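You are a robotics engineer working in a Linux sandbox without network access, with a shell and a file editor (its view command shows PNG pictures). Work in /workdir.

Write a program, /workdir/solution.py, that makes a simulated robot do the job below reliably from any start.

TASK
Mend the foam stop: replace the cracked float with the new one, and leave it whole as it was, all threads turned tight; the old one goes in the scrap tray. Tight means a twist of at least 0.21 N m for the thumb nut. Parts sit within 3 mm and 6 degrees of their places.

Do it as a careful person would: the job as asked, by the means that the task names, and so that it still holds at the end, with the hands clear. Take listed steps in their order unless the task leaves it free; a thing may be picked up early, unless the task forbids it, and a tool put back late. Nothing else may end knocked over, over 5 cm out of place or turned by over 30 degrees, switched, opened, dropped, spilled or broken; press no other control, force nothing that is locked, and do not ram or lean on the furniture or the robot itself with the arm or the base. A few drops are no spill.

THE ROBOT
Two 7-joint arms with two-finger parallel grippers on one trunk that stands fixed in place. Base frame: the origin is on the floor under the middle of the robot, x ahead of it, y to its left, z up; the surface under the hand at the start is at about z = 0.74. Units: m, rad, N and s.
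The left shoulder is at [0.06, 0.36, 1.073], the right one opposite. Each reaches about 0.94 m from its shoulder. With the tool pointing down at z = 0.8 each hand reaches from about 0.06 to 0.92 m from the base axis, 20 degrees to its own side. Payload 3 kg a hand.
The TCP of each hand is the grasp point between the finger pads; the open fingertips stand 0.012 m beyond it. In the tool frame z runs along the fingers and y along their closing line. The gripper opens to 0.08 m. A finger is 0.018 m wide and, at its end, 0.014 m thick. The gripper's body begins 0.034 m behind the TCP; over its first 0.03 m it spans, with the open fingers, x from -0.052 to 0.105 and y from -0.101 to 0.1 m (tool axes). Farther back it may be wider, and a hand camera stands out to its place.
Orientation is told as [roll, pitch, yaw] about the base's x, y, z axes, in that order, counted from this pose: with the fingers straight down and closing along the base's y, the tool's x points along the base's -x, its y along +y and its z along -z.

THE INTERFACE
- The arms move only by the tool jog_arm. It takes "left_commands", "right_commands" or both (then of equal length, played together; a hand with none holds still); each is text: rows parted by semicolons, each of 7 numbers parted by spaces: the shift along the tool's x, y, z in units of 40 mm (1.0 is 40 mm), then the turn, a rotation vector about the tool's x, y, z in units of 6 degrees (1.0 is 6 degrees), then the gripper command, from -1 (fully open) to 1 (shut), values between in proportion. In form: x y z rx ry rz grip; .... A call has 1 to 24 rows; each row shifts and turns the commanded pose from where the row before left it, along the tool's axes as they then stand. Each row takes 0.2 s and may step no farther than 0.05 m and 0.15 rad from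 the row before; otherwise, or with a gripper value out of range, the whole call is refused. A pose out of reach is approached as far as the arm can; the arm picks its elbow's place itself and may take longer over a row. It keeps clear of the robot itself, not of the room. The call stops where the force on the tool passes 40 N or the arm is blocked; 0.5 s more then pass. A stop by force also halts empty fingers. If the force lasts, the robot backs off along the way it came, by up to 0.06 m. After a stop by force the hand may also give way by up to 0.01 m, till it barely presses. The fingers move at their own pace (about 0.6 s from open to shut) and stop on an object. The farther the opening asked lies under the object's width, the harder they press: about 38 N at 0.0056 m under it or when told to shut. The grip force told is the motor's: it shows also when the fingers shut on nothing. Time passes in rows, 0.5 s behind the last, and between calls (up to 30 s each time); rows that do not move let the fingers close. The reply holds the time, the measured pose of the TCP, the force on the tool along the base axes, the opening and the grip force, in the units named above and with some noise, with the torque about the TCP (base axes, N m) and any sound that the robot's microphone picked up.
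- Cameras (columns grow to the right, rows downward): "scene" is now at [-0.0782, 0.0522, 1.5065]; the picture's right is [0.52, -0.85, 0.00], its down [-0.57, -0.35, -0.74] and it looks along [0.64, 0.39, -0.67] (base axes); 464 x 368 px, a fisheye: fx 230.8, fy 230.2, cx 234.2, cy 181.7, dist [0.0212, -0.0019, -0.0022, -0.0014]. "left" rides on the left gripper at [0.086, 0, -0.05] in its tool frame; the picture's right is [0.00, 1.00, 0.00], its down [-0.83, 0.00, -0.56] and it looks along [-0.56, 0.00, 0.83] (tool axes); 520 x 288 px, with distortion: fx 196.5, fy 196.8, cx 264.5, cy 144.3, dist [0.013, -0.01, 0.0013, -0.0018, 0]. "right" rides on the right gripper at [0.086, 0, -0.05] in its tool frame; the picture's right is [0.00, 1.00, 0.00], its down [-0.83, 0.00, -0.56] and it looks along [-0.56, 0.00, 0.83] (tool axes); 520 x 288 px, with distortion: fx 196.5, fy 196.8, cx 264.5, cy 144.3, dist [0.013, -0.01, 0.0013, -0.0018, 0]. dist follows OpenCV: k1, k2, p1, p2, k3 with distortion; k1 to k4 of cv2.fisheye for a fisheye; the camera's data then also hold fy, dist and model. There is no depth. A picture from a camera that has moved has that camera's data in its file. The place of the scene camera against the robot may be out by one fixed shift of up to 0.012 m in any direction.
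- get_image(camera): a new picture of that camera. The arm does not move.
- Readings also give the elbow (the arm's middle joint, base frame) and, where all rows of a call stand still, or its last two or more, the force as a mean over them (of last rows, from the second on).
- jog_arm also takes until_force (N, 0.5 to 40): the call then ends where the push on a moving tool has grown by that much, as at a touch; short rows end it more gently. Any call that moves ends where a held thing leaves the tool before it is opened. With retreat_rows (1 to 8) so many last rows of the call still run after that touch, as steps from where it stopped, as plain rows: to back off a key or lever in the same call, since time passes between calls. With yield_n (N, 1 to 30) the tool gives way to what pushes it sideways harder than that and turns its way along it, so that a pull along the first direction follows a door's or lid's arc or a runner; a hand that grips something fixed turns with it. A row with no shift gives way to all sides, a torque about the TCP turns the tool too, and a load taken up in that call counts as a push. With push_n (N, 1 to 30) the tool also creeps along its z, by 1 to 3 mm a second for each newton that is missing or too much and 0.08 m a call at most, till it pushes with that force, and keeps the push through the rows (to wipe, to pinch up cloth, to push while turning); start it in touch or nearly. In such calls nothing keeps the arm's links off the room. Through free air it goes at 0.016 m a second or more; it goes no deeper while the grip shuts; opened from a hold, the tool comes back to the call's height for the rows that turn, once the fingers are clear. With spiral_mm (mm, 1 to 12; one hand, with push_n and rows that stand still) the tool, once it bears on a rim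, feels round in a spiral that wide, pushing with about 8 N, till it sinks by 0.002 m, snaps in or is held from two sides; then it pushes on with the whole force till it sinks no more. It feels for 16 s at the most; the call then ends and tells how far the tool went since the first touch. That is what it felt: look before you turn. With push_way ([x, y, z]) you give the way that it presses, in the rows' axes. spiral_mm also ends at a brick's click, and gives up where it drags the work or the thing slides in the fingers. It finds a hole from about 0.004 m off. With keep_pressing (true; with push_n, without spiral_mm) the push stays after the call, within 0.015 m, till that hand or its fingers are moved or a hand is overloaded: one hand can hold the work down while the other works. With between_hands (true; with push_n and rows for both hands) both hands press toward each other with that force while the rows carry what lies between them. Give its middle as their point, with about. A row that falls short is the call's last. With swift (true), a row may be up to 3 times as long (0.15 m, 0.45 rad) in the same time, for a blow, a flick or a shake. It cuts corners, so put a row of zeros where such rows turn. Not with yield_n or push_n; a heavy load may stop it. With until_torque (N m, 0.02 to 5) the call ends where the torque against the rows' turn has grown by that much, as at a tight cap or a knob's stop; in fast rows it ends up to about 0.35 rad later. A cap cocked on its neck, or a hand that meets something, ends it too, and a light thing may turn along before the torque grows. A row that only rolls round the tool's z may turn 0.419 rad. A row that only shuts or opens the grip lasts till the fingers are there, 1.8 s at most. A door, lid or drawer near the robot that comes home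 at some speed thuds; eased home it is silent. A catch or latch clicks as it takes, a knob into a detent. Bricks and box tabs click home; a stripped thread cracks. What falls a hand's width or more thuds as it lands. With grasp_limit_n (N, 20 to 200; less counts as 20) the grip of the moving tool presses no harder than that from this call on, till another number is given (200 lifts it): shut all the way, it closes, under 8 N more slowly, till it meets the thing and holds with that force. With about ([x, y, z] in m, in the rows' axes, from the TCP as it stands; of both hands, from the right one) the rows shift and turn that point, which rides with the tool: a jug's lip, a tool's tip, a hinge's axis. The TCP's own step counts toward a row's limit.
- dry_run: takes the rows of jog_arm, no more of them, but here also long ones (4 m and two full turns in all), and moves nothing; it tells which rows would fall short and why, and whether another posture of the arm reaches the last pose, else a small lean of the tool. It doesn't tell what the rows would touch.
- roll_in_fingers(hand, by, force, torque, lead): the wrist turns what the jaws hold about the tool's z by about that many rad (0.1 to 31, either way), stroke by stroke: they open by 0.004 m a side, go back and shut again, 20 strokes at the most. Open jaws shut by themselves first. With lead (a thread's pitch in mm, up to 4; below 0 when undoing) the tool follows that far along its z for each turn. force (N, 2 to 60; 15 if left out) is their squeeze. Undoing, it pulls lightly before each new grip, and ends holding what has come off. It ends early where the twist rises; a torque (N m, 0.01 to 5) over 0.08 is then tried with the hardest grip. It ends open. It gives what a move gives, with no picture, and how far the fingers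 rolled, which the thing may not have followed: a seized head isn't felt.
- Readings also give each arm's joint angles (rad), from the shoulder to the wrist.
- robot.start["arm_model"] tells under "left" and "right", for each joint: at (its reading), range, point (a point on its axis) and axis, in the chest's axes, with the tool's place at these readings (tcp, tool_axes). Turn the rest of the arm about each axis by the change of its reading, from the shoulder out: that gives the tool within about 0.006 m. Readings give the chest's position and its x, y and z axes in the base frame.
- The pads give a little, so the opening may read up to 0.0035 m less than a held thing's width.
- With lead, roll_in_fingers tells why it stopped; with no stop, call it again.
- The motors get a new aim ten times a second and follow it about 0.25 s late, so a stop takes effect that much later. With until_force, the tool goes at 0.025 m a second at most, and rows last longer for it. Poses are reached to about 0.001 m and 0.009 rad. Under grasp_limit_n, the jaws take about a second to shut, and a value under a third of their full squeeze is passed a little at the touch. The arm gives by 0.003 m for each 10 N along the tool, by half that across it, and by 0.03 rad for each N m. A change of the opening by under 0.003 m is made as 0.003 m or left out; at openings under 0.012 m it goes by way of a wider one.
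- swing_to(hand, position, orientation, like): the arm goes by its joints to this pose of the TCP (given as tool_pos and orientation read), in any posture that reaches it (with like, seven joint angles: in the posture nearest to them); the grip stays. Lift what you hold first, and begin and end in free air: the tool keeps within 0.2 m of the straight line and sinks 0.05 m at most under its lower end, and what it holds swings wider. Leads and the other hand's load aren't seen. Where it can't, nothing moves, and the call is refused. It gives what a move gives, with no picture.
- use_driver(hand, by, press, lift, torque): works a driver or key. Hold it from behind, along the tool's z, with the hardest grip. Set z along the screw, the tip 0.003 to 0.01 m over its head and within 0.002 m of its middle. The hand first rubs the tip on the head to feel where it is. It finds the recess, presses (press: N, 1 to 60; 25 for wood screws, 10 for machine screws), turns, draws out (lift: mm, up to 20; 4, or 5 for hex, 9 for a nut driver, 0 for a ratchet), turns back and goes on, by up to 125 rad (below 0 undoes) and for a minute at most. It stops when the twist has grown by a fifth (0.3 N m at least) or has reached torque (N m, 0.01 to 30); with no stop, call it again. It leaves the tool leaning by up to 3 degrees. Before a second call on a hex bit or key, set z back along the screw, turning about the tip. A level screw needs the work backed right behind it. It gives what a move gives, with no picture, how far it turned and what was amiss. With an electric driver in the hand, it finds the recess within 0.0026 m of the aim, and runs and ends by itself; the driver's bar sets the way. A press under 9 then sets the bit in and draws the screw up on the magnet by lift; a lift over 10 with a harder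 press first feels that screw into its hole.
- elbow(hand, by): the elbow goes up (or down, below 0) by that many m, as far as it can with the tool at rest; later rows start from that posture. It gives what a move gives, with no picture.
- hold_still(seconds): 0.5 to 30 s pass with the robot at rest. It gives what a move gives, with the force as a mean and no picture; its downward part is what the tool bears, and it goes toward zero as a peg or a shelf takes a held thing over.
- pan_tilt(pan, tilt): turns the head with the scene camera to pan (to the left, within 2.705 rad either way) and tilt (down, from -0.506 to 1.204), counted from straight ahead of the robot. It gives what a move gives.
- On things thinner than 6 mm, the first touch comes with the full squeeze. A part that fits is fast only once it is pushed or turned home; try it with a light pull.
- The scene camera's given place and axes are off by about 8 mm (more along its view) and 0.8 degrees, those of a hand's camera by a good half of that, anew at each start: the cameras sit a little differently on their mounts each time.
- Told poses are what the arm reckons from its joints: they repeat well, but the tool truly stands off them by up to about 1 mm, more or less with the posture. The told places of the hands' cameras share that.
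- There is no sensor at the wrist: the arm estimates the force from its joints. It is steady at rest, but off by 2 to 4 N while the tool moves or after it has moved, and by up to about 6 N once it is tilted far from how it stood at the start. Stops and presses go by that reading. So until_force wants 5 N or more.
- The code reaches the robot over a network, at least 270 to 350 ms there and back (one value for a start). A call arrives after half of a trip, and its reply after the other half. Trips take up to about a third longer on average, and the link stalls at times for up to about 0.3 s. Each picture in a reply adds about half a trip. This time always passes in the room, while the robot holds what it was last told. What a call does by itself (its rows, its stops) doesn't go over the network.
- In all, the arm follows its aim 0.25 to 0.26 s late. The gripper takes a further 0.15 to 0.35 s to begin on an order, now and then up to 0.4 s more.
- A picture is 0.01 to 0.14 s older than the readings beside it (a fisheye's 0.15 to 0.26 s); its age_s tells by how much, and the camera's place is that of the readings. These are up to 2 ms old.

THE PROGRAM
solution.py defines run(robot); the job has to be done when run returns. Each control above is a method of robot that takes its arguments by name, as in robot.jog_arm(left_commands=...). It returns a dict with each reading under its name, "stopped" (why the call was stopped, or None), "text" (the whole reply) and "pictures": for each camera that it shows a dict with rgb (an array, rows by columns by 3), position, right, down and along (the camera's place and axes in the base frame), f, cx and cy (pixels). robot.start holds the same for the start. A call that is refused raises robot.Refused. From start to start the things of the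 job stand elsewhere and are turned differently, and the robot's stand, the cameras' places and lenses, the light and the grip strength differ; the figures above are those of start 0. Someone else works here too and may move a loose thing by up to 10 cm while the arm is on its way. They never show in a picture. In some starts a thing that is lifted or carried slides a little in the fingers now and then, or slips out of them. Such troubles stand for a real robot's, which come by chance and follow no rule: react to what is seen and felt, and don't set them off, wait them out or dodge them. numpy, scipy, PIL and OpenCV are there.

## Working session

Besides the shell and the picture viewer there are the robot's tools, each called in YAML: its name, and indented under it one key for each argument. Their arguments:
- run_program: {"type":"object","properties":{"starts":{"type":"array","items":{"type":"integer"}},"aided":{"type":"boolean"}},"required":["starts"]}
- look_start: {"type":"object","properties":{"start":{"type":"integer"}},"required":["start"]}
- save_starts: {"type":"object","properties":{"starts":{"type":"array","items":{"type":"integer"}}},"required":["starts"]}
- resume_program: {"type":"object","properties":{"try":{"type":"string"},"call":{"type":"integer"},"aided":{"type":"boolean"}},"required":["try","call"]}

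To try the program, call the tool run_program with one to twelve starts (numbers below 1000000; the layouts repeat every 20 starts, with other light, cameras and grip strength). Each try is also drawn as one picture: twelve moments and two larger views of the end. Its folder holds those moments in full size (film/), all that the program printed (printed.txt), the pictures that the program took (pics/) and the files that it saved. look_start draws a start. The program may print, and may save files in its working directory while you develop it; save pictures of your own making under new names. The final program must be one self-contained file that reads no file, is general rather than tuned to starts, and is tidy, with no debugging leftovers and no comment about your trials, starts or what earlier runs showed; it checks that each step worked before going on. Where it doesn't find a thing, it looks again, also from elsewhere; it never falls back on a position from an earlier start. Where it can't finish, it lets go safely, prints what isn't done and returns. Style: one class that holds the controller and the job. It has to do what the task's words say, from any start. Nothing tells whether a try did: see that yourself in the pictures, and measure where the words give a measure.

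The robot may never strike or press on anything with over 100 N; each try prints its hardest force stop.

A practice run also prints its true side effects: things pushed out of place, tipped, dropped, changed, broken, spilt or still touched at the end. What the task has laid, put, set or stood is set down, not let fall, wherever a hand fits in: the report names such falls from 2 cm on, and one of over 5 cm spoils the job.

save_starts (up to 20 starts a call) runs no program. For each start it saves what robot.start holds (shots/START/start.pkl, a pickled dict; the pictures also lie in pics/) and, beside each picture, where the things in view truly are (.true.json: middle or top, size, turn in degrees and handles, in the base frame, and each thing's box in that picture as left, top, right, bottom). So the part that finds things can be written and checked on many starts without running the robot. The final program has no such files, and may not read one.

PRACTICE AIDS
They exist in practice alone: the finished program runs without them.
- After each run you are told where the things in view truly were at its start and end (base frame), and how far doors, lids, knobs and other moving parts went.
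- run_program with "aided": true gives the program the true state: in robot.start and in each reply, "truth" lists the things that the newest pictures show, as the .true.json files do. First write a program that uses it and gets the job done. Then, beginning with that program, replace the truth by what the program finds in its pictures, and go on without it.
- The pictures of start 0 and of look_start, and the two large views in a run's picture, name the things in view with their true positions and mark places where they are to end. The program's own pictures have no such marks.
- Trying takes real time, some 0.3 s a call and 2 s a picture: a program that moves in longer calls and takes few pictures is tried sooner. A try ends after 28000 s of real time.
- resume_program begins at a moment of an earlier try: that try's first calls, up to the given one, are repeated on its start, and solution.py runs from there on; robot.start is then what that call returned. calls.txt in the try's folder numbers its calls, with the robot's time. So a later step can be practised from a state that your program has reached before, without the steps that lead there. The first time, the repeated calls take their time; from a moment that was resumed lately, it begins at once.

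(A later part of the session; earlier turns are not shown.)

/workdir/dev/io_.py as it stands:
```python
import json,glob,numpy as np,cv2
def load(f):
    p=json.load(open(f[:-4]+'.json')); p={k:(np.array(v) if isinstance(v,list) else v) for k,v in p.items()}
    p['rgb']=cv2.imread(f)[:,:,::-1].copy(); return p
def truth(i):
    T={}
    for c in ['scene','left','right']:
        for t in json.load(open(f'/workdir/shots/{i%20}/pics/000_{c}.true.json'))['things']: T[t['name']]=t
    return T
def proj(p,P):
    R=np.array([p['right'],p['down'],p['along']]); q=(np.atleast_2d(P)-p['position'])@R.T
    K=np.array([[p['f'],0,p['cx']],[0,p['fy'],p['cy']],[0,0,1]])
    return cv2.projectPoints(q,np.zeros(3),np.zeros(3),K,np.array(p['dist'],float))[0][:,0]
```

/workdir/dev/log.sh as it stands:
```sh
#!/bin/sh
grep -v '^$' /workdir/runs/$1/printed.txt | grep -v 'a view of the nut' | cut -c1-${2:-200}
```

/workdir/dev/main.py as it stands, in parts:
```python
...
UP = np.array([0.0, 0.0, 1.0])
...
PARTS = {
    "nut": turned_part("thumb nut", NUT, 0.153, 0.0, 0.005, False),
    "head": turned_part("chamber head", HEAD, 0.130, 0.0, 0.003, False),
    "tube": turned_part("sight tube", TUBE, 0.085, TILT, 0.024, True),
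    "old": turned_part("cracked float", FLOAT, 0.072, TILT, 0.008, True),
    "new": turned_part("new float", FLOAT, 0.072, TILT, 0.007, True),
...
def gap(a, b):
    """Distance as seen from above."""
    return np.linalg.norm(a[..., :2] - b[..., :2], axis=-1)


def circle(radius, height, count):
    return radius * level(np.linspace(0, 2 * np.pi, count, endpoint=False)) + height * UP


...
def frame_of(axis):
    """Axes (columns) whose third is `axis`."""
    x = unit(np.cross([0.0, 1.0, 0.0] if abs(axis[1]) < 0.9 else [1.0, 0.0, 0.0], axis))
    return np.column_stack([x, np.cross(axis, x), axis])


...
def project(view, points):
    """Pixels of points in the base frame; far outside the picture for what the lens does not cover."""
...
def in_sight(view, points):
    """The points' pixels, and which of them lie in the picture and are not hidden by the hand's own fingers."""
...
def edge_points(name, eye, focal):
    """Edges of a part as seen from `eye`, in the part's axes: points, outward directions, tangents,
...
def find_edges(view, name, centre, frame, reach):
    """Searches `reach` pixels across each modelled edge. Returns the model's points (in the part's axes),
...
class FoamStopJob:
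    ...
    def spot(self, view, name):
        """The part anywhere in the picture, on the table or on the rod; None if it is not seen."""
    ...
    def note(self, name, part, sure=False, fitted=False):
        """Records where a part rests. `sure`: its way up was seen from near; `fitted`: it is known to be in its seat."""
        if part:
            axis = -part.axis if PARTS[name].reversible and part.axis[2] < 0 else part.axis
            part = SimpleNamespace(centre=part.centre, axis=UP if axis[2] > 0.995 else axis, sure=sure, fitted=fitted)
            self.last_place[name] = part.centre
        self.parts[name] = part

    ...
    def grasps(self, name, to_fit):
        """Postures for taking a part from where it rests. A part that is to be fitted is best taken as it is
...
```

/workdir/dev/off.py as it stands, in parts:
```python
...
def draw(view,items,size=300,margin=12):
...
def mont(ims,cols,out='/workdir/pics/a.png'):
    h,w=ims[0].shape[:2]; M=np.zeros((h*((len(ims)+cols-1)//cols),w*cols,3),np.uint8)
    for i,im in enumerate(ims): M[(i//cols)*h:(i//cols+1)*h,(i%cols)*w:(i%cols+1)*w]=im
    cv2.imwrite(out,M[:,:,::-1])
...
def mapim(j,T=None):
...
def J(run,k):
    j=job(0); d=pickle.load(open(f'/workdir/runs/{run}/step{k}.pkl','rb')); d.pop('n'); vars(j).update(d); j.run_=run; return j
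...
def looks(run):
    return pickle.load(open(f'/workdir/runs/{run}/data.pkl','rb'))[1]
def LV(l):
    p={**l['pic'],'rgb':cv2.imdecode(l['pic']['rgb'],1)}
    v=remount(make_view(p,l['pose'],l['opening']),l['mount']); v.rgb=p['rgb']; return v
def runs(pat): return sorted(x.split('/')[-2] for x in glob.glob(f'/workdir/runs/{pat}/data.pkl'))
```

run_program:
  starts: [60,61,62,63,64,65]
  aided: true

```text
start 60: the program ran to its end; ended at 479 s after 187 calls; force stops 0; side effects: fob knob on the floor; picture: runs/019_start60/film.png
truly, at the start (base frame, m): new float middle [0.593, 0.144, 0.759], turned -22.0 degrees; sight tube middle [0.525, 0.1, 0.825], turned -90.0 degrees; chamber head middle [0.525, 0.1, 0.87], turned -90.0 degrees; thumb nut middle [0.525, 0.1, 0.893], turned -90.0 degrees; cracked float middle [0.525, 0.1, 0.812], turned -90.0 degrees; fob scrap top [0.669, -0.077, 0.744], turned -93.0 degrees; scrap tray middle [0.669, -0.077, 0.754], turned -93.0 degrees; leaflet middle [0.854, 0.424, 0.873], turned -84.0 degrees
truly, at the end (base frame, m): new float middle [0.593, 0.144, 0.759], turned -22.0 degrees; sight tube middle [0.525, 0.1, 0.825], turned -90.0 degrees; chamber head middle [0.525, 0.1, 0.87], turned -90.0 degrees; cracked float middle [0.525, 0.1, 0.812], turned -90.0 degrees; fob scrap top [0.669, -0.077, 0.744], turned -93.0 degrees

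start 61: the program ran to its end; ended at 625 s after 249 calls; force stops 0; side effects: fob worn was dropped, not set down; picture: runs/019_start61/film.png
truly, at the start (base frame, m): new float middle [0.526, 0.044, 0.759], turned 146.0 degrees; sight tube middle [0.625, 0.05, 0.825], turned -90.0 degrees; chamber head middle [0.625, 0.05, 0.87], turned -90.0 degrees; thumb nut middle [0.625, 0.05, 0.893], turned -90.0 degrees; cracked float middle [0.625, 0.05, 0.812], turned -90.0 degrees; fob scrap top [0.564, -0.214, 0.744], turned -99.0 degrees; scrap tray middle [0.564, -0.214, 0.754], turned -99.0 degrees
truly, at the end (base frame, m): new float middle [0.526, 0.044, 0.759], turned 146.0 degrees; sight tube middle [0.493, -0.025, 0.78], turned -100.0 degrees; chamber head middle [0.561, 0.224, 0.753], turned -91.0 degrees; thumb nut middle [0.438, 0.091, 0.75], turned -29.0 degrees; cracked float middle [0.493, -0.025, 0.821], turned -133.0 degrees; fob scrap top [0.564, -0.214, 0.744], turned -99.0 degrees

start 62: the program ran to its end; ended at 784 s after 378 calls; force stops 0; side effects: fob knob on the floor; fob tube was dropped, not set down; fob head was dropped, not set down; picture: runs/019_start62/film.png
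truly, at the start (base frame, m): new float middle [0.758, -0.054, 0.759], turned 158.0 degrees; sight tube middle [0.625, 0.0, 0.825], turned -90.0 degrees; chamber head middle [0.625, 0.0, 0.87], turned -90.0 degrees; thumb nut middle [0.625, 0.0, 0.893], turned -90.0 degrees; cracked float middle [0.625, 0.0, 0.812], turned -90.0 degrees; fob scrap top [0.741, -0.172, 0.744], turned -73.0 degrees; leaflet middle [0.934, 0.218, 0.873], turned -71.0 degrees
truly, at the end (base frame, m): new float middle [0.625, 0.001, 0.812], turned 141.0 degrees; sight tube middle [0.625, 0.0, 0.825], turned -44.0 degrees; chamber head middle [0.626, 0.001, 0.87], turned -80.0 degrees; thumb nut middle [0.064, -0.404, 0.01], turned 102.0 degrees; cracked float middle [0.746, -0.167, 0.763], turned -91.0 degrees; fob scrap top [0.75, -0.17, 0.744], turned -77.0 degrees

start 63: the program ran to its end; ended at 376 s after 116 calls; force stops 0; side effects: fob head on the floor; picture: runs/019_start63/film.png
truly, at the start (base frame, m): new float middle [0.502, -0.017, 0.759], turned 36.0 degrees; sight tube middle [0.625, -0.1, 0.825], turned -90.0 degrees; chamber head middle [0.625, -0.1, 0.87], turned -90.0 degrees; thumb nut middle [0.625, -0.1, 0.893], turned -90.0 degrees; cracked float middle [0.625, -0.1, 0.812], turned -90.0 degrees; fob scrap top [0.812, -0.202, 0.744], turned -74.0 degrees
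truly, at the end (base frame, m): new float middle [0.502, -0.017, 0.759], turned 36.0 degrees; sight tube middle [0.625, -0.1, 0.825], turned -90.0 degrees; thumb nut middle [0.56, -0.222, 0.75], turned 176.0 degrees; cracked float middle [0.625, -0.1, 0.812], turned -90.0 degrees; fob scrap top [0.812, -0.202, 0.744], turned -74.0 degrees

start 64: the program ran to its end; ended at 604 s after 246 calls; force stops 0; side effects: fob head on the floor; fob head was dropped, not set down; fob tube was dropped, not set down; picture: runs/019_start64/film.png
truly, at the start (base frame, m): new float middle [0.406, 0.124, 0.759], turned 106.0 degrees; sight tube middle [0.525, 0.1, 0.825], turned -90.0 degrees; chamber head middle [0.525, 0.1, 0.87], turned -90.0 degrees; thumb nut middle [0.525, 0.1, 0.893], turned -90.0 degrees; cracked float middle [0.525, 0.1, 0.812], turned -90.0 degrees; fob scrap top [0.636, -0.088, 0.744], turned -102.0 degrees; leaflet middle [0.789, 0.335, 0.873], turned -69.0 degrees; scrap tray middle [0.636, -0.088, 0.754], turned -102.0 degrees
truly, at the end (base frame, m): new float middle [0.524, 0.099, 0.812], turned 169.0 degrees; sight tube middle [0.525, 0.1, 0.825], turned -111.0 degrees; chamber head middle [0.624, -0.718, 0.013], turned -90.0 degrees; thumb nut middle [0.513, 0.013, 0.75], turned -64.0 degrees; cracked float middle [0.65, -0.092, 0.763], turned -9.0 degrees; fob scrap top [0.649, -0.093, 0.744], turned -93.0 degrees

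start 65: the program ran to its end; ended at 621 s after 248 calls; force stops 0; side effects: none; picture: runs/019_start65/film.png
truly, at the start (base frame, m): new float middle [0.521, 0.212, 0.759], turned -112.0 degrees; sight tube middle [0.525, 0.05, 0.825], turned -90.0 degrees; chamber head middle [0.525, 0.05, 0.87], turned -90.0 degrees; thumb nut middle [0.525, 0.05, 0.893], turned -90.0 degrees; cracked float middle [0.525, 0.05, 0.812], turned -90.0 degrees; fob scrap top [0.523, -0.219, 0.744], turned -68.0 degrees; leaflet middle [0.786, 0.192, 0.873], turned -63.0 degrees
truly, at the end (base frame, m): new float middle [0.525, 0.05, 0.812], turned 30.0 degrees; sight tube middle [0.524, 0.05, 0.825], turned -60.0 degrees; chamber head middle [0.398, -0.234, 0.753], turned 54.0 degrees; thumb nut middle [0.372, 0.056, 0.75], turned -91.0 degrees; cracked float middle [0.531, -0.22, 0.763], turned 140.0 degrees; fob scrap top [0.523, -0.219, 0.744], turned -68.0 degrees
```

```bash
cd /workdir; for s in 60 61 62 63 64 65; do echo "== $s"; grep -E "PLAN|FAULT|Trying again|Stopped|mended|nip_up|left out|Error|=== step|confirm" runs/019_start$s/printed.txt | cut -c1-190; done
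```

```text
== 60
=== step 1 at call 0
PLAN {2: np.str_('tip'), 3: np.str_('tip'), 4: np.str_('drop'), 8: np.str_('drop')}
=== step 2 at call 46
FAULT tip nut at [0.4958 0.0954 0.9369 0.0041 1.0902 4.1327]
Trying again: the thumb nut has slipped out of the fingers.
Stopped: the thumb nut is nowhere to be seen. Not done: taking off the nut, taking off the head, taking off the tube, scrapping the cracked float, fitting the new float, refitting the tube, 
== 61
=== step 1 at call 0
PLAN {2: np.str_('drop'), 4: np.str_('drop'), 5: np.str_('drop'), 7: np.str_('tip')}
=== step 2 at call 46
FAULT drop nut at [ 0.4398  0.0917  0.9374 -0.0003 -0.0014  3.4062]
Trying again: the thumb nut has slipped out of the fingers.
=== step 3 at call 67
[86 t=336]   confirm left head: sc 0.84 [0.561  0.2235 0.753 ] ax [0. 0. 1.] sure True err(mm) [-0.  -0.5 -0. ] tilt 0 yaw -91.0
=== step 4 at call 86
FAULT drop tube at [ 0.4941 -0.0264  0.9845 -0.0003  0.8671  2.5492]
Trying again: the sight tube has slipped out of the fingers.
=== step 5 at call 106
FAULT drop old at [ 0.5076 -0.0381  0.9495 -0.0005  0.8725  2.3107]
Trying again: the cracked float has slipped out of the fingers.
Stopped: the cracked float is nowhere to be seen. Not done: scrapping the cracked float, fitting the new float, refitting the tube, refitting the head, refitting the nut, tightening the nut.
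== 62
=== step 1 at call 0
PLAN {3: np.str_('tip'), 7: np.str_('drop'), 8: np.str_('drop'), 9: np.str_('drop')}
=== step 2 at call 46
[66 t=289]   confirm right nut: sc 0.79 [ 0.5608 -0.1734  0.7501] ax [0. 0. 1.] sure True err(mm) [-1.2  0.6  0.1] tilt 0 yaw -99.0
=== step 3 at call 66
FAULT tip head at [ 0.4992 -0.0235  0.9382 -0.0042  1.1016  2.4468]
Trying again: the chamber head has slipped out of the fingers.
=== step 4 at call 97
[114 t=366]   confirm right tube: sc 0.84 [ 0.4769 -0.0271  0.7807] ax [0. 0. 1.] sure True err(mm) [-0.1  0.9  0.7] tilt 0 yaw -99.0
=== step 5 at call 114
[137 t=404]   confirm right old: sc 0.55 [ 0.7453 -0.166   0.7641] ax [0. 0. 1.] sure True err(mm) [-0.7  1.   1.1] tilt 0 yaw -91.0
=== step 6 at call 141
[147 t=422]   confirm left new: sc 0.53 [ 0.7576 -0.0537  0.759 ] ax [0. 0. 1.] sure True err(mm) [-0.4  0.3 -0. ] tilt 0 yaw 158.0
[150 t=429]   confirm left new: sc 0.66 [ 0.7577 -0.0534  0.7584] ax [0. 0. 1.] sure True err(mm) [-0.3  0.6 -0.6] tilt 0 yaw 158.0
[167 t=457]   confirm left new: sc 0.6 [0.6255 0.0016 0.8118] ax [0. 0. 1.] sure True err(mm) [ 0.5  0.6 -0.2] tilt 0 yaw 141.0
=== step 7 at call 167
[173 t=469]   confirm right tube: sc 0.82 [ 0.4771 -0.0269  0.781 ] ax [0. 0. 1.] sure True err(mm) [0.1 1.1 1. ] tilt 0 yaw -99.0
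[176 t=475]   confirm right tube: sc 0.69 [ 0.4764 -0.0271  0.7803] ax [0. 0. 1.] sure True err(mm) [-0.6  0.9  0.3] tilt 0 yaw -99.0
FAULT drop tube at [ 0.5749 -0.0087  0.9861  0.0008  0.871   2.1738]
Trying again: the sight tube has slipped out of the fingers.
[194 t=501]   confirm right tube: sc 0.82 [ 0.4509 -0.0303  0.7808] ax [0. 0. 1.] sure True err(mm) [-0.1  0.7  0.8] tilt 180 yaw -81.0
[197 t=508]   confirm right tube: sc 0.66 [ 0.4508 -0.0306  0.78  ] ax [0. 0. 1.] sure True err(mm) [-0.2  0.4  0. ] tilt 180 yaw -81.0
[211 t=535]   confirm right tube: sc 0.65 [0.6235 0.0011 0.8265] ax [0. 0. 1.] sure True err(mm) [-0.5  1.1  1.5] tilt 180 yaw -44.0
=== step 8 at call 211
[215 t=540]   confirm right head: sc 0.82 [ 0.6104 -0.2481  0.7529] ax [0. 0. 1.] sure True err(mm) [-0.6  0.9 -0.1] tilt 0 yaw -71.0
[218 t=547]   confirm right head: sc 0.59 [ 0.6109 -0.249   0.7525] ax [0. 0. 1.] sure True err(mm) [-0.1 -0.  -0.5] tilt 0 yaw -71.0
FAULT drop head at [ 0.6167 -0.1276  0.9376  0.002   0.0021  2.4824]
Trying again: the chamber head has slipped out of the fingers.
[236 t=575]   confirm right head: sc 0.94 [ 0.6184 -0.128   0.753 ] ax [0. 0. 1.] sure True err(mm) [-0.6  0.  -0. ] tilt 0 yaw -75.0
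[239 t=581]   confirm right head: sc 0.64 [ 0.6176 -0.1283  0.7525] ax [0. 0. 1.] sure True err(mm) [-1.4 -0.3 -0.5] tilt 0 yaw -75.0
[252 t=602]   confirm right head: sc 0.8 [0.6248 0.0008 0.8704] ax [0. 0. 1.] sure True err(mm) [-1.2 -0.2  0.4] tilt 0 yaw -80.0
=== step 9 at call 252
[256 t=607]   confirm right nut: sc 0.82 [ 0.5609 -0.1737  0.7501] ax [0. 0. 1.] sure True err(mm) [-1.1  0.3  0.1] tilt 0 yaw -99.0
[259 t=612]   confirm right nut: sc 0.74 [ 0.5606 -0.1737  0.75  ] ax [0. 0. 1.] sure True err(mm) [-1.4  0.3  0. ] tilt 0 yaw -99.0
FAULT drop nut at [ 0.6111 -0.0361  0.9453 -0.0005 -0.001   0.8398]
Trying again: the thumb nut has slipped out of the fingers.
Stopped: the thumb nut is nowhere to be seen. Not done: refitting the nut, tightening the nut.
== 63
=== step 1 at call 0
PLAN {2: np.str_('tip'), 3: np.str_('tip'), 4: np.str_('drop'), 6: np.str_('tip'), 7: np.str_('tip'), 8: np.str_('drop'), 9: np.str_('tip')}
=== step 2 at call 46
FAULT tip nut at [ 0.588  -0.2543  0.9368  0.      1.1009  2.3286]
Trying again: the thumb nut has slipped out of the fingers.
=== step 3 at call 68
FAULT tip head at [ 0.6268 -0.123   0.9375 -0.0014  1.0997  2.2239]
Trying again: the chamber head has slipped out of the fingers.
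Trying again: no hand reaches the chamber head.
Trying again: no hand reaches the chamber head.
Trying again: no hand reaches the chamber head.
Trying again: no hand reaches the chamber head.
Trying again: no hand reaches the chamber head.
Trying again: no hand reaches the chamber head.
Trying again: no hand reaches the chamber head.
Trying again: no hand reaches the chamber head.
Trying again: no hand reaches the chamber head.
Trying again: no hand reaches the chamber head.
Trying again: no hand reaches the chamber head.
Trying again: no hand reaches the chamber head.
Trying again: no hand reaches the chamber head.
Stopped: a step has gone wrong too often. Not done: taking off the head, taking off the tube, scrapping the cracked float, fitting the new float, refitting the tube, refitting the head, refi
== 64
=== step 1 at call 0
PLAN {2: np.str_('drop'), 3: np.str_('drop'), 4: np.str_('tip'), 5: np.str_('drop'), 6: np.str_('drop'), 7: np.str_('drop'), 8: np.str_('tip'), 9: np.str_('tip')}
=== step 2 at call 46
FAULT drop nut at [0.4995 0.0102 0.9372 0.0016 0.0066 3.2968]
Trying again: the thumb nut has slipped out of the fingers.
=== step 3 at call 67
FAULT drop head at [0.4189 0.0407 0.9378 0.001  0.004  2.3149]
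Trying again: the chamber head has slipped out of the fingers.
=== step 4 at call 85
FAULT tip tube at [ 0.4804 -0.0361  0.9848  0.0001 -0.2333  2.3027]
Trying again: the sight tube has slipped out of the fingers.
=== step 5 at call 107
FAULT drop old at [ 0.475  -0.0196  0.9483 -0.0003  0.8686  2.7841]
Trying again: the cracked float has slipped out of the fingers.
[133 t=402]   confirm right old: sc 0.28 [ 0.4276 -0.0161  0.7588] ax [0. 0. 1.] sure True err(mm) [ 1.6  0.9 -0.2] tilt 0 yaw 40.0
[136 t=408]   confirm right old: sc 0 [ 0.4275 -0.0162  0.7579] ax [0. 0. 1.] sure True err(mm) [ 1.5  0.8 -1.1] tilt 0 yaw 40.0
[152 t=435]   confirm right old: sc 0.44 [ 0.6517 -0.091   0.7618] ax [0. 0. 1.] sure True err(mm) [ 1.7  1.  -1.2] tilt 0 yaw -9.0
=== step 6 at call 156
[160 t=447]   confirm right new: sc 0.7 [0.4076 0.1253 0.7586] ax [0. 0. 1.] sure True err(mm) [ 1.6  1.3 -0.4] tilt 0 yaw 106.0
[163 t=453]   confirm right new: sc 0.92 [0.4076 0.125  0.7574] ax [0. 0. 1.] sure True err(mm) [ 1.6  1.  -1.6] tilt 0 yaw 106.0
FAULT drop new at [0.43   0.1208 0.9491 0.0021 0.8688 2.3274]
Trying again: the new float has slipped out of the fingers.
[181 t=480]   confirm right new: sc 0.71 [0.4315 0.1214 0.7586] ax [0. 0. 1.] sure True err(mm) [ 1.5  1.4 -0.4] tilt 0 yaw 111.0
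[184 t=487]   confirm right new: sc 0.92 [0.4315 0.1211 0.7576] ax [0. 0. 1.] sure True err(mm) [ 1.5  1.1 -1.4] tilt 0 yaw 111.0
[198 t=516]   confirm right new: sc 0.63 [0.5248 0.1018 0.8126] ax [0. 0. 1.] sure True err(mm) [0.8 0.8 0.6] tilt 0 yaw 165.0
=== step 7 at call 198
[202 t=521]   confirm right tube: sc 0.85 [ 0.6042 -0.2063  0.7803] ax [0. 0. 1.] sure True err(mm) [1.2 0.7 0.3] tilt 0 yaw -172.0
[205 t=528]   confirm right tube: sc 0.74 [ 0.604  -0.2063  0.7793] ax [0. 0. 1.] sure True err(mm) [ 1.   0.7 -0.7] tilt 0 yaw -172.0
FAULT drop tube at [0.5299 0.084  0.9854 0.0017 0.8669 3.0797]
Trying again: the sight tube has slipped out of the fingers.
=== step 8 at call 219
[223 t=557]   confirm right head: sc 0.71 [0.42   0.0418 0.7524] ax [0. 0. 1.] sure True err(mm) [ 2.   0.8 -0.6] tilt 0 yaw -107.0
[226 t=564]   confirm right head: sc 0 [0.42   0.0416 0.7515] ax [0. 0. 1.] sure True err(mm) [ 2.   0.6 -1.5] tilt 0 yaw -107.0
FAULT tip head at [0.475  0.0722 0.9385 0.0015 1.1019 2.7705]
Trying again: the chamber head has slipped out of the fingers.
Trying again: no hand reaches the chamber head.
Trying again: no hand reaches the chamber head.
Trying again: no hand reaches the chamber head.
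Trying again: no hand reaches the chamber head.
Trying again: no hand reaches the chamber head.
Trying again: no hand reaches the chamber head.
Trying again: no hand reaches the chamber head.
Trying again: no hand reaches the chamber head.
Trying again: no hand reaches the chamber head.
Trying again: no hand reaches the chamber head.
Trying again: no hand reaches the chamber head.
Trying again: no hand reaches the chamber head.
Trying again: no hand reaches the chamber head.
Stopped: a step has gone wrong too often. Not done: refitting the head, refitting the nut, tightening the nut.
== 65
=== step 1 at call 0
PLAN {3: np.str_('drop'), 6: np.str_('drop'), 8: np.str_('tip'), 9: np.str_('drop')}
=== step 2 at call 46
[66 t=289]   confirm right nut: sc 0.72 [0.3713 0.0555 0.7489] ax [0. 0. 1.] sure True err(mm) [-0.7 -0.5 -1.1] tilt 0 yaw -91.0
=== step 3 at call 66
FAULT drop head at [ 0.4172 -0.0492  0.9369 -0.0008 -0.0023  2.5504]
Trying again: the chamber head has slipped out of the fingers.
=== step 4 at call 84
[101 t=349]   confirm right tube: sc 0.77 [0.3933 0.181  0.7799] ax [0. 0. 1.] sure True err(mm) [ 0.3 -1.  -0.1] tilt 0 yaw -58.0
=== step 5 at call 101
[123 t=387]   confirm right old: sc 0.48 [ 0.5306 -0.221   0.7636] ax [0. 0. 1.] sure True err(mm) [-0.4 -1.   0.6] tilt 0 yaw 140.0
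=== step 6 at call 127
[133 t=403]   confirm left new: sc 0.77 [0.5214 0.2121 0.7585] ax [0. 0. 1.] sure True err(mm) [ 0.4  0.1 -0.5] tilt 0 yaw -112.0
[136 t=410]   confirm left new: sc 0.65 [0.5211 0.2126 0.7578] ax [0. 0. 1.] sure True err(mm) [ 0.1  0.6 -1.2] tilt 0 yaw -112.0
FAULT drop new at [ 0.5257  0.0736  0.9883 -0.0025  0.8723 -1.4232]
Trying again: the new float has slipped out of the fingers.
[171 t=461]   confirm left new: sc 0.79 [0.5386 0.3994 0.7565] ax [-0.0414 -0.9991  0.0063] sure True err(mm) [ 0.6 -0.6 -0.5] tilt 90 yaw -2.0
[174 t=464]   confirm left new: sc 0.79 [0.5386 0.3992 0.7565] ax [-0.0444 -0.999   0.0053] sure True err(mm) [ 0.6 -0.8 -0.5] tilt 90 yaw -2.0
[177 t=470]   confirm left new: sc 0 [0.5389 0.3991 0.7566] ax [0.0355 0.9993 0.0083] sure True err(mm) [ 0.9 -0.9 -0.4] tilt 90 yaw -2.0
[201 t=525]   confirm left new: sc 0.64 [0.5253 0.0497 0.8129] ax [0. 0. 1.] sure True err(mm) [ 0.3 -0.3  0.9] tilt 0 yaw 30.0
=== step 7 at call 201
[207 t=540]   confirm right tube: sc 0.78 [0.3935 0.1807 0.7802] ax [0. 0. 1.] sure True err(mm) [ 0.5 -1.3  0.2] tilt 0 yaw -58.0
[210 t=546]   confirm right tube: sc 0.74 [0.393  0.181  0.7793] ax [0. 0. 1.] sure True err(mm) [ 0.  -1.  -0.7] tilt 0 yaw -58.0
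[224 t=574]   confirm right tube: sc 0.6 [0.5252 0.0494 0.8241] ax [0. 0. 1.] sure True err(mm) [ 1.2 -0.6 -0.9] tilt 0 yaw -60.0
=== step 8 at call 224
[228 t=580]   confirm right head: sc 0.88 [ 0.4168 -0.0493  0.7524] ax [0. 0. 1.] sure True err(mm) [ 0.8 -1.3 -0.6] tilt 0 yaw -90.0
[231 t=586]   confirm right head: sc 0.69 [ 0.4171 -0.0491  0.7515] ax [0. 0. 1.] sure True err(mm) [ 1.1 -1.1 -1.5] tilt 0 yaw -90.0
FAULT tip head at [ 0.476   0.0045  0.9393 -0.0022  1.0994  1.2416]
Trying again: the chamber head has slipped out of the fingers.
Trying again: no hand reaches the chamber head.
Trying again: no hand reaches the chamber head.
Trying again: no hand reaches the chamber head.
Trying again: no hand reaches the chamber head.
Trying again: no hand reaches the chamber head.
Trying again: no hand reaches the chamber head.
Trying again: no hand reaches the chamber head.
Trying again: no hand reaches the chamber head.
Trying again: no hand reaches the chamber head.
Trying again: no hand reaches the chamber head.
Trying again: no hand reaches the chamber head.
Trying again: no hand reaches the chamber head.
Trying again: no hand reaches the chamber head.
Stopped: a step has gone wrong too often. Not done: refitting the head, refitting the nut, tightening the nut.
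```

```bash
cd /workdir && for r in 015_start40 015_start43 015_start45 016_start43 016_start44; do echo "== $r"; grep -v '^$' runs/$r/printed.txt | grep -B4 -A9 "left the tool" | cut -c1-190; done
```

```text
== 015_start40
   [54 t=266] roll_in_fingers stopped: it has come off its thread and is still held
[57 t=268]   inspect : nut sc 0.44 0.45 c [0.0296 0.     8.0671] ax [-0. -0. -1.] err(mm) [ 0.7 -0.8 -2.7] tilt 2 yaw 20.0
[57 t=268] put_aside 
[58 t=268]   choose a free place for the thumb nut: right [0.372  0.077  0.7575 0.     0.     2.5216] cost [0.81] of 252
   [59 t=274] jog_arm stopped: stopped in row 20 (right hand): the held thing left the tool; the commanded pose is now the measured one
Trying again: the thumb nut has slipped out of the fingers.
[59 t=274] recover 
[61 t=279] search thumb nut
[62 t=279]   choose a place to look from: right [0.3296 0.1187 0.9592 0.     0.3    2.5047] cost [0.02] of 42
=== step 3 bring ('head',) at call 65
[65 t=281] pick head False
[66 t=281]   choose the chamber head: right [0.5261 0.0996 0.8717 0.     0.     2.3492] cost [0.13] of 42
[70 t=291]   lower right: by 0.0851 touched False z 0.8717 F [-0.8, -0.7, 0.9]
[73 t=295]   inspect : head sc 0.31 0.37 c [ 0.1402 -0.      4.0422] ax [-0.002 -0.    -1.   ] err(mm) [ 0.3 -0.5 -2.5] tilt 0 yaw -90.0
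== 015_start43
[219 t=536] search scrap tray
[220 t=536]   choose a place to look from: right [ 0.7334 -0.0448  0.8872  0.      0.873   2.0394] cost [0.83] of 16
[224 t=541]   spot_tray : [ 0.813  -0.202   0.7395] 108 err(mm) [  1.    0.  -14.5] tilt 0 yaw -74.0
[225 t=541]   choose the scrap tray: right [ 0.8071 -0.1833  0.7728  0.      0.8733  2.3271] cost [1.97] of 102
   [227 t=546] jog_arm stopped: stopped in row 5 (right hand): the held thing left the tool; the commanded pose is now the measured one
Trying again: the cracked float has slipped out of the fingers.
[227 t=546] recover 
[229 t=551] search cracked float
[230 t=551]   choose a place to look from: right [ 0.7246 -0.1085  0.9592  0.      0.3     2.6502] cost [0.21] of 42
[233 t=554] pick old False
Trying again: no hand reaches the cracked float.
[233 t=554] recover 
[233 t=554] pick old False
Trying again: no hand reaches the cracked float.
== 015_start45
   dry right hand would fall short: row 4, 5 (row 4: the arm would meet the other arm; short by 0.14 m and 0.0 rad; another posture of the arm reaches the last pose)
   dry right hand would fall short: row 3, 4, 5 (row 3: the arm would meet the other arm; short by 0.016 m and 0.017 rad; another posture of the arm reaches the last pose)
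   dry right hand would fall short: row 4, 5 (row 4: the arm would meet the other arm; short by 0.136 m and 0.0 rad; another posture of the arm reaches the last pose)
[95 t=333]   choose a free place for the sight tube: right [0.3508 0.1821 0.8053 0.     0.871  2.6489] cost [1.18] of 244
   [96 t=339] jog_arm stopped: stopped in row 9 (right hand): the held thing left the tool; the commanded pose is now the measured one
Trying again: the sight tube has slipped out of the fingers.
[96 t=339] recover 
[98 t=343] search sight tube
[99 t=343]   choose a place to look from: right [0.2913 0.2139 0.9592 0.     0.3    2.6484] cost [0.03] of 42
[103 t=346]   choose a place to look from: right [0.2925 0.1362 0.9592 0.     0.3    2.5791] cost [0.14] of 42
[108 t=356]   choose a place to look from: left [ 0.415   0.3302  0.9592  0.      0.3    -0.2963] cost [0.2] of 42
[112 t=362]   choose a place to look from: left [ 0.5524  0.0321  0.9592  0.      0.3    -1.535 ] cost [0.39] of 42
[115 t=366]   choose a place to look from: left [ 0.5311  0.2847  0.9592  0.      0.3    -1.853 ] cost [0.36] of 21
[120 t=376]   choose a place to look from: right [ 0.4135 -0.1257  0.9592  0.      0.3     0.3649] cost [0.34] of 42
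== 016_start43
[133 t=414]   confirm right new: sc 0.81 [ 0.5011 -0.0174  0.7574] ax [0. 0. 1.] sure True err(mm) [-0.9 -0.4 -1.6] tilt 0 yaw 36.0
[136 t=419]   inspect : new sc 0.51 0.75 c [-7.3164  0.      3.9794] ax [ 0.7637  0.     -0.6456] err(mm) [-0.3 -0.1 -2. ] tilt 0 yaw 37.0
[136 t=419] put_on_rod 
[137 t=419]   choose the rod: right [ 0.6253 -0.1019  0.8189  0.      0.869   2.0018] cost [0.2] of 21
   [138 t=422] jog_arm stopped: stopped in row 4 (right hand): the held thing left the tool; the commanded pose is now the measured one
Trying again: the new float has slipped out of the fingers.
[138 t=422] recover 
[140 t=426] search new float
[141 t=426]   choose a place to look from: right [0.4481 0.0236 0.959  0.     0.3    2.4916] cost [0.01] of 42
[144 t=429] pick new True
[145 t=429]   choose the new float: right [ 0.5352 -0.0281  0.7583  0.      0.87    2.4465] cost [10.47] of 38
[148 t=434]   confirm right new: sc 0.87 [ 0.5352 -0.0284  0.7562] ax [-0.9586  0.2847  0.01  ] sure True err(mm) [-0.8 -0.4 -0.8] tilt 90 yaw 73.0
[149 t=434]   choose the new float: right [ 0.5352 -0.0284  0.7583  0.      0.87    2.4529] cost [2.53] of 38
[150 t=434]   confirm right new: sc 0.87 [ 0.5352 -0.0283  0.7561] ax [-0.9566  0.2914  0.0095] sure True err(mm) [-0.8 -0.3 -0.9] tilt 90 yaw 73.0
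[152 t=442]   lower right: by 0.0848 touched False z 0.7583 F [1.0, 2.1, 0.2]
[153 t=442]   confirm right new: sc 0.74 [ 0.535  -0.0287  0.7556] ax [-0.9561  0.293   0.0104] sure True err(mm) [-1.  -0.7 -1.4] tilt 90 yaw 73.0
   [155 t=447] jog_arm stopped: stopped in row 8 (right hand): the held thing left the tool; the commanded pose is now the measured one
Trying again: the new float has slipped out of the fingers.
[155 t=447] recover 
[158 t=454] search new float
[159 t=454]   choose a place to look from: right [0.4832 0.0151 0.959  0.     0.3    2.4414] cost [0.01] of 42
[162 t=458] pick new True
[163 t=458]   choose the new float: right [ 0.5496 -0.0603  0.7653  0.      0.87    1.8583] cost [0.75] of 31
[166 t=463]   confirm right new: sc 0.92 [ 0.5498 -0.0612  0.7582] ax [0. 0. 1.] sure True err(mm) [-0.2 -0.2 -0.8] tilt 180 yaw 56.0
[168 t=469]   lower right: by 0.0850 touched False z 0.7654 F [0.6, 0.9, 0.2]
[169 t=469]   confirm right new: sc 0.83 [ 0.5493 -0.0613  0.7575] ax [0. 0. 1.] sure True err(mm) [-0.7 -0.3 -1.5] tilt 180 yaw 56.0
== 016_start44
[128 t=387]   choose the new float: right [0.406  0.124  0.7653 0.     0.87   2.5209] cost [0.06] of 107
[131 t=392]   confirm right new: sc 0.89 [0.4052 0.124  0.7582] ax [0. 0. 1.] sure True err(mm) [-0.8  0.  -0.8] tilt 0 yaw 107.0
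[133 t=398]   lower right: by 0.0855 touched False z 0.7653 F [1.5, 0.4, 0.1]
[134 t=398]   confirm right new: sc 0.8 [0.4046 0.1238 0.7574] ax [0. 0. 1.] sure True err(mm) [-1.4 -0.2 -1.6] tilt 0 yaw 107.0
   [136 t=403] jog_arm stopped: stopped in row 5 (right hand): the held thing left the tool; the commanded pose is now the measured one
Trying again: the new float has slipped out of the fingers.
[136 t=403] recover 
[139 t=409] search new float
[140 t=409]   choose a place to look from: right [0.35   0.1629 0.9591 0.     0.3    2.5213] cost [0.01] of 42
[143 t=413] pick new True
[144 t=413]   choose the new float: right [0.4017 0.1216 0.7654 0.     0.87   2.0009] cost [0.24] of 109
[147 t=417]   confirm right new: sc 0.89 [0.4022 0.1214 0.7582] ax [0. 0. 1.] sure True err(mm) [-0.8 -0.6 -0.8] tilt 0 yaw 95.0
[149 t=424]   lower right: by 0.0851 touched False z 0.7652 F [3.8, 2.7, 0.1]
[150 t=424]   confirm right new: sc 0.8 [0.4015 0.1218 0.7574] ax [0. 0. 1.] sure True err(mm) [-1.5 -0.2 -1.6] tilt 0 yaw 95.0
```

```bash
cd /workdir && dev/log.sh 019_start65 190 | sed -n '/FAULT drop new/,/=== step 7/p;/FAULT tip head/,$p' | head -120
```

```text
FAULT drop new at [ 0.5257  0.0736  0.9883 -0.0025  0.8723 -1.4232]
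Trying again: the new float has slipped out of the fingers.
[145 t=430] recover 
[147 t=435] search new float
[148 t=435]   choose a place to look from: left [ 0.524   0.0055  0.9593  0.      0.3    -1.5987] cost [0.03] of 42
[152 t=438]   choose a place to look from: left [ 0.5348  0.0338  0.9593  0.      0.3    -1.7968] cost [0.12] of 42
[155 t=440]   choose a place to look from: left [ 0.336   0.0335  0.9593  0.      0.3    -1.7781] cost [0.21] of 42
[158 t=443]   choose a place to look from: left [ 0.484  -0.1663  0.9593  0.      0.3    -2.8998] cost [0.46] of 42
[161 t=447]   choose a place to look from: left [ 0.6881  0.072   0.9593  0.      0.3    -2.7166] cost [2.36] of 3
[164 t=450]   choose a place to look from: left [ 0.5311  0.2847  0.9593  0.      0.3    -1.853 ] cost [0.4] of 21
[166 t=454] pick new True
[167 t=454]   choose the new float: left [ 0.5385  0.3994  0.7586  0.     -0.45   -1.5873] cost [0.89] of 68
[171 t=461]   confirm left new: sc 0.79 [0.5386 0.3994 0.7565] ax [-0.0414 -0.9991  0.0063] sure True err(mm) [ 0.6 -0.6 -0.5] tilt 90 yaw -2.0
[172 t=461]   choose the new float: left [ 0.5386  0.3994  0.7586  0.     -0.45   -1.6122] cost [9.06] of 66
[174 t=464]   confirm left new: sc 0.79 [0.5386 0.3992 0.7565] ax [-0.0444 -0.999   0.0053] sure True err(mm) [ 0.6 -0.8 -0.5] tilt 90 yaw -2.0
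[176 t=470]   lower left: by 0.0849 touched False z 0.7586 F [1.1, 1.1, -0.3]
[177 t=470]   confirm left new: sc 0 [0.5389 0.3991 0.7566] ax [0.0355 0.9993 0.0083] sure True err(mm) [ 0.9 -0.9 -0.4] tilt 90 yaw -2.0
[180 t=476]   inspect : new sc 0.51 0.54 c [-0.0925  0.      2.2611] ax [ 0.8964 -0.     -0.4433] err(mm) [ 0.3 -1.2 -0.7] tilt 90 yaw -2.0
[180 t=476] put_on_rod 
[181 t=476]   choose the rod: left [ 0.5243  0.0488  0.813   0.      0.87   -2.4202] cost [1.11] of 18
[185 t=485]   inspect : new sc 0.4 0.73 c [0.4983 0.     2.6528] ax [ 0.8964 -0.     -0.4433] err(mm) [-0.1  0.2 -1.3] tilt 14 yaw 32.0
[187 t=490]   lower left: by 0.1371 touched True z 0.9184 F [-1.1, 1.6, 2.5]
[188 t=490]   inspect : new sc 0.76 0.76 c [0.5497 0.     2.7035] ax [ 0.8964 -0.     -0.4433] err(mm) [ 0.  -0.3 -0.9] tilt 14 yaw 32.0
[189 t=492]   lower left: by 0.1106 touched True z 0.9184 F [-1.8, 1.4, 3.4]
[190 t=492]   inspect : new sc 0.72 0.71 c [0.6555 0.     2.5878] ax [ 0.8964 -0.     -0.4433] err(mm) [ 0.9 -0.2 -0.8] tilt 14 yaw 32.0
   [191 t=498] jog_arm stopped: stopped in row 2 (left hand): it sank and bears again, or is held from two sides; the commanded pose is now the measured one
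[192 t=498]   inspect : new sc 0.75 0.75 c [0.6865 0.     2.4812] ax [ 0.8964 -0.     -0.4433] err(mm) [ 0.1 -0.4 -0.9] tilt 13 yaw 32.0
[193 t=500]   lower left: by 0.0916 touched True z 0.8987 F [-0.4, -0.1, 0.1]
[194 t=500]   inspect : new sc 0.74 0.74 c [0.6893 0.     2.453 ] ax [ 0.8964 -0.     -0.4433] err(mm) [ 0.1  0.5 -1.3] tilt 12 yaw 32.0
[196 t=516]   inspect : new sc 0.21 0.64 c [0.2643 0.     2.6765] ax [ 0.8383 -0.     -0.5452] err(mm) [-0.2  0.1 -1.7] tilt 4 yaw 29.0
[197 t=520]   lower left: by 0.0378 touched True z 0.8126 F [1.5, 0.9, 3.1]
[198 t=520]   inspect : new sc 0.62 0.67 c [0.933  0.     2.0598] ax [ 0.8383 -0.     -0.5452] err(mm) [-0.1 -0.9 -1. ] tilt 4 yaw 29.0
[198 t=520] release 
[201 t=525]   confirm left new: sc 0.64 [0.5253 0.0497 0.8129] ax [0. 0. 1.] sure True err(mm) [ 0.3 -0.3  0.9] tilt 0 yaw 30.0
=== step 7 at call 201
FAULT tip head at [ 0.476   0.0045  0.9393 -0.0022  1.0994  1.2416]
Trying again: the chamber head has slipped out of the fingers.
[240 t=604] recover 
[242 t=608] search chamber head
[243 t=608]   choose a place to look from: right [0.4627 0.0712 0.9593 0.     0.3    1.7669] cost [0.06] of 42
[246 t=612] pick head True
Trying again: no hand reaches the chamber head.
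[246 t=612] recover 
[246 t=612] pick head True
Trying again: no hand reaches the chamber head.
[246 t=612] recover 
[246 t=612] pick head True
Trying again: no hand reaches the chamber head.
[246 t=612] recover 
[246 t=612] pick head True
Trying again: no hand reaches the chamber head.
[246 t=612] recover 
[246 t=612] pick head True
Trying again: no hand reaches the chamber head.
[246 t=612] recover 
[246 t=612] pick head True
Trying again: no hand reaches the chamber head.
[246 t=612] recover 
[246 t=612] pick head True
Trying again: no hand reaches the chamber head.
[246 t=612] recover 
[246 t=612] pick head True
Trying again: no hand reaches the chamber head.
[246 t=612] recover 
[246 t=612] pick head True
Trying again: no hand reaches the chamber head.
[246 t=612] recover 
[246 t=612] pick head True
Trying again: no hand reaches the chamber head.
[246 t=612] recover 
[246 t=612] pick head True
Trying again: no hand reaches the chamber head.
[246 t=612] recover 
[246 t=612] pick head True
Trying again: no hand reaches the chamber head.
[246 t=612] recover 
[246 t=612] pick head True
Trying again: no hand reaches the chamber head.
Stopped: a step has gone wrong too often. Not done: refitting the head, refitting the nut, tightening the nut.
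[246 t=612] clear_hands 
[246 t=612] recover 
```

```bash
cd /workdir/dev && cat > t18.py <<'EOF'
from off import *
ims=[]
for run,k in (('019_start65',8),('019_start64',8),('019_start63',3)):
    j=J(run,k); L=looks(run); l=L[-1]; v=LV(l); j.parts['head']=None
    f=j.spot(v,'head'); print(run,f,l['truth']['head'])
    j.note('head',f); print(len(j.grasps('head',True)))
    ims+=[v.rgb, cv2.resize(draw(v,[('head',f.centre,f.axis)]),(520,288)), cv2.resize(mapim(j,l['truth']),(520,288))]
mont(ims,3)
EOF
python t18.py
```

```text
019_start65 namespace(centre=array([0.5039, 0.1001, 0.7662]), axis=array([ 0.9149, -0.4032, -0.0197]), score=np.float64(0.4010983194191418)) {'name': 'chamber head', 'centre': [0.398, -0.234, 0.753], 'size': [0.054, 0.054, 0.026], 'yaw': 54.0, 'tilt': 180, 'foot_top_z': [0.74, 0.766]}
0
019_start64 namespace(centre=array([0.5511, 0.1381, 0.7664]), axis=array([-0.6278, -0.7766, -0.0516]), score=np.float64(0.39061620208335507)) {'name': 'chamber head', 'centre': [0.624, -0.718, 0.013], 'size': [0.054, 0.054, 0.026], 'yaw': -90.0, 'tilt': 0, 'foot_top_z': [0.0, 0.026]}
0
019_start63 namespace(centre=array([ 0.3124, -0.3039,  0.7659]), axis=array([ 0.9966, -0.002 , -0.0819]), score=np.float64(0.465221101136847)) {'name': 'chamber head', 'centre': [0.713, 1.335, 0.027], 'size': [0.054, 0.054, 0.026], 'yaw': -105.0, 'tilt': 90, 'foot_top_z': [-0.011, 0.065]}
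0
```

View /workdir/pics/a.png

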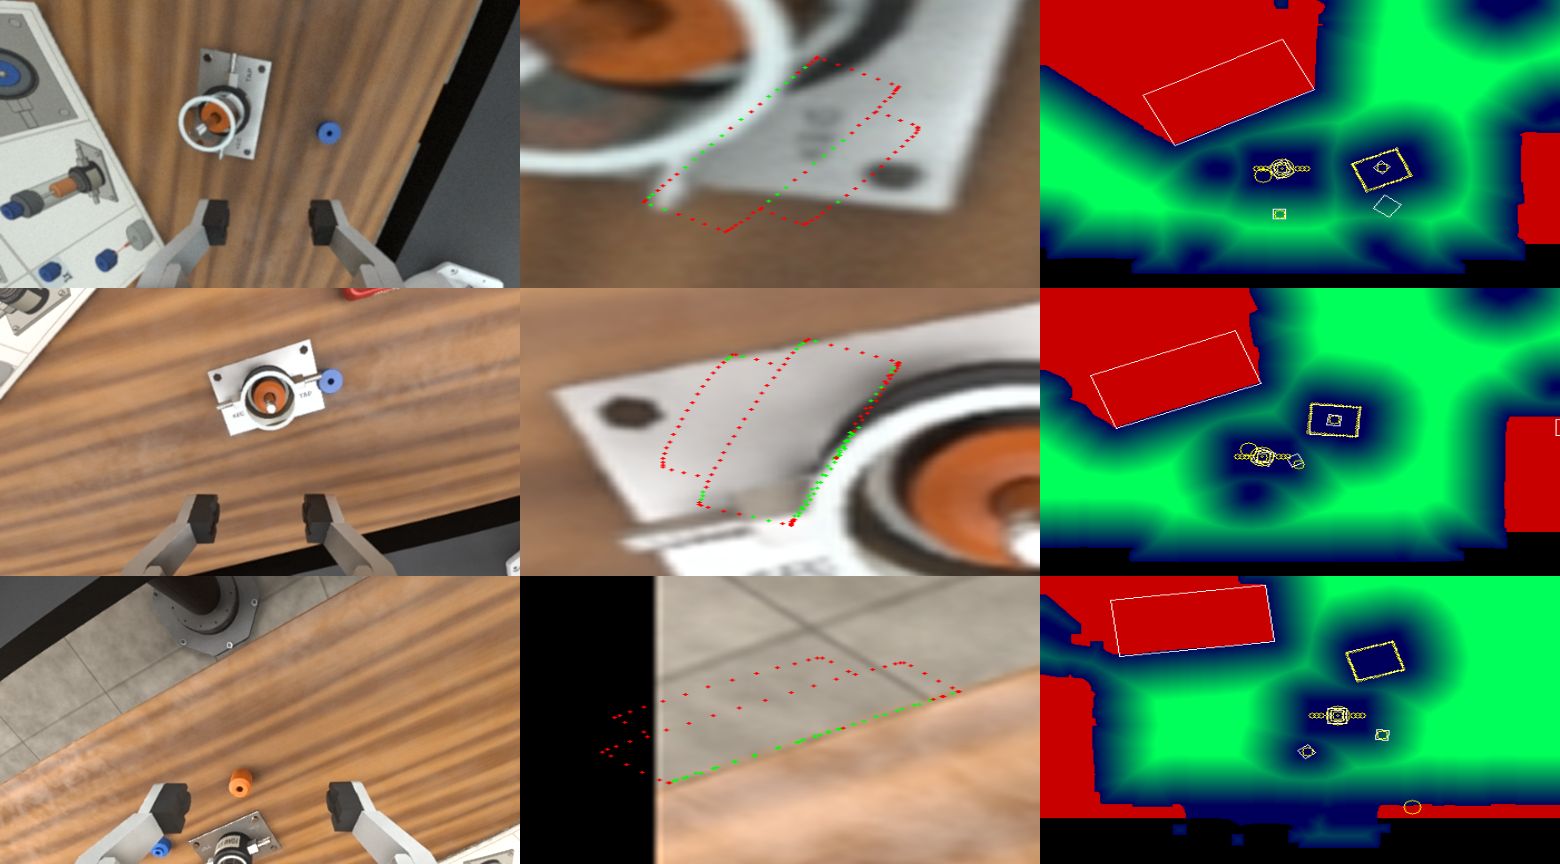

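```bash
cd /workdir/dev && cat > t19.py <<'EOF'
# collect candidate fits with per-point data
from off import *
part=int(sys.argv[1]); out=[]
def detail(v,name,f):
    fr=frame_of(f.axis); eye=(v.eye-f.centre)@fr
    if np.linalg.norm(eye)<0.045: return None
    local,outward,tangent,outline=edge_points(name,eye,v.focal[0])
    l2,across,px,w=find_edges(v,name,f.centre,fr,2)
    pts=f.centre+local@fr.T; p,seen=in_sight(v,pts)
    length=np.linalg.norm(project(v,pts+1e-4*tangent@fr.T)-p,axis=1)+1e-6; length=np.minimum(length/length.mean(),2)
    miss=np.sum((p-px)*across,axis=1)
    return dict(ang=np.arctan2(across[:,1],across[:,0]).astype('f2'),outline=outline,seen=seen,length=length.astype('f2'),hit=(w/length*np.exp(-0.5*(miss/0.8)**2)).astype('f2'))
for run in (runs('019_*')+runs('016_*'))[part::2]:
    L=looks(run); js={}
    for i,l in enumerate(L):
        if l['step']<2 or l['held'] or (run<'019' and i%4) or (i%2 and l['pose'][2]<0.9): continue
        if l['step'] not in js: js[l['step']]=J(run,l['step'])
        j=js[l['step']]; v=LV(l)
        for name in PARTS:
            t=l['truth'].get(name)
            if not t: continue
            c=np.array(t['centre'])
            j.parts={n:SimpleNamespace(centre=np.array(l['truth'][n]['centre']),axis=UP) if n in l['truth'] and n!=name else None for n in PARTS}
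            log=[]; fr=j.fit_resting
            j.fit_resting=lambda *a:(log.append(fr(*a)),log[-1])[1]
            j.spot(v,name); del j.fit_resting
            vis=bool(in_sight(v,c+circle(PARTS[name].radius,0,8))[1].all())
            fits=[dict(c=f.centre,a=f.axis,s=f.score,d=detail(v,name,f)) for f in log if f.score>0.2]
            out.append(dict(run=run,i=i,name=name,t=t,vis=vis,dist=np.linalg.norm(c-v.eye),onrod=gap(c,j.rod['right'])<0.01,fits=fits,foot=j.rod['right']))
    pickle.dump(out,open(f'/workdir/dev/cand{part}.pkl','wb'))
EOF
export OMP_NUM_THREADS=1 OPENBLAS_NUM_THREADS=1; time (python t19.py 0 & python t19.py 1; wait)
```

```text
real	2m2.378s
user	3m53.573s
sys	0m0.415s
```

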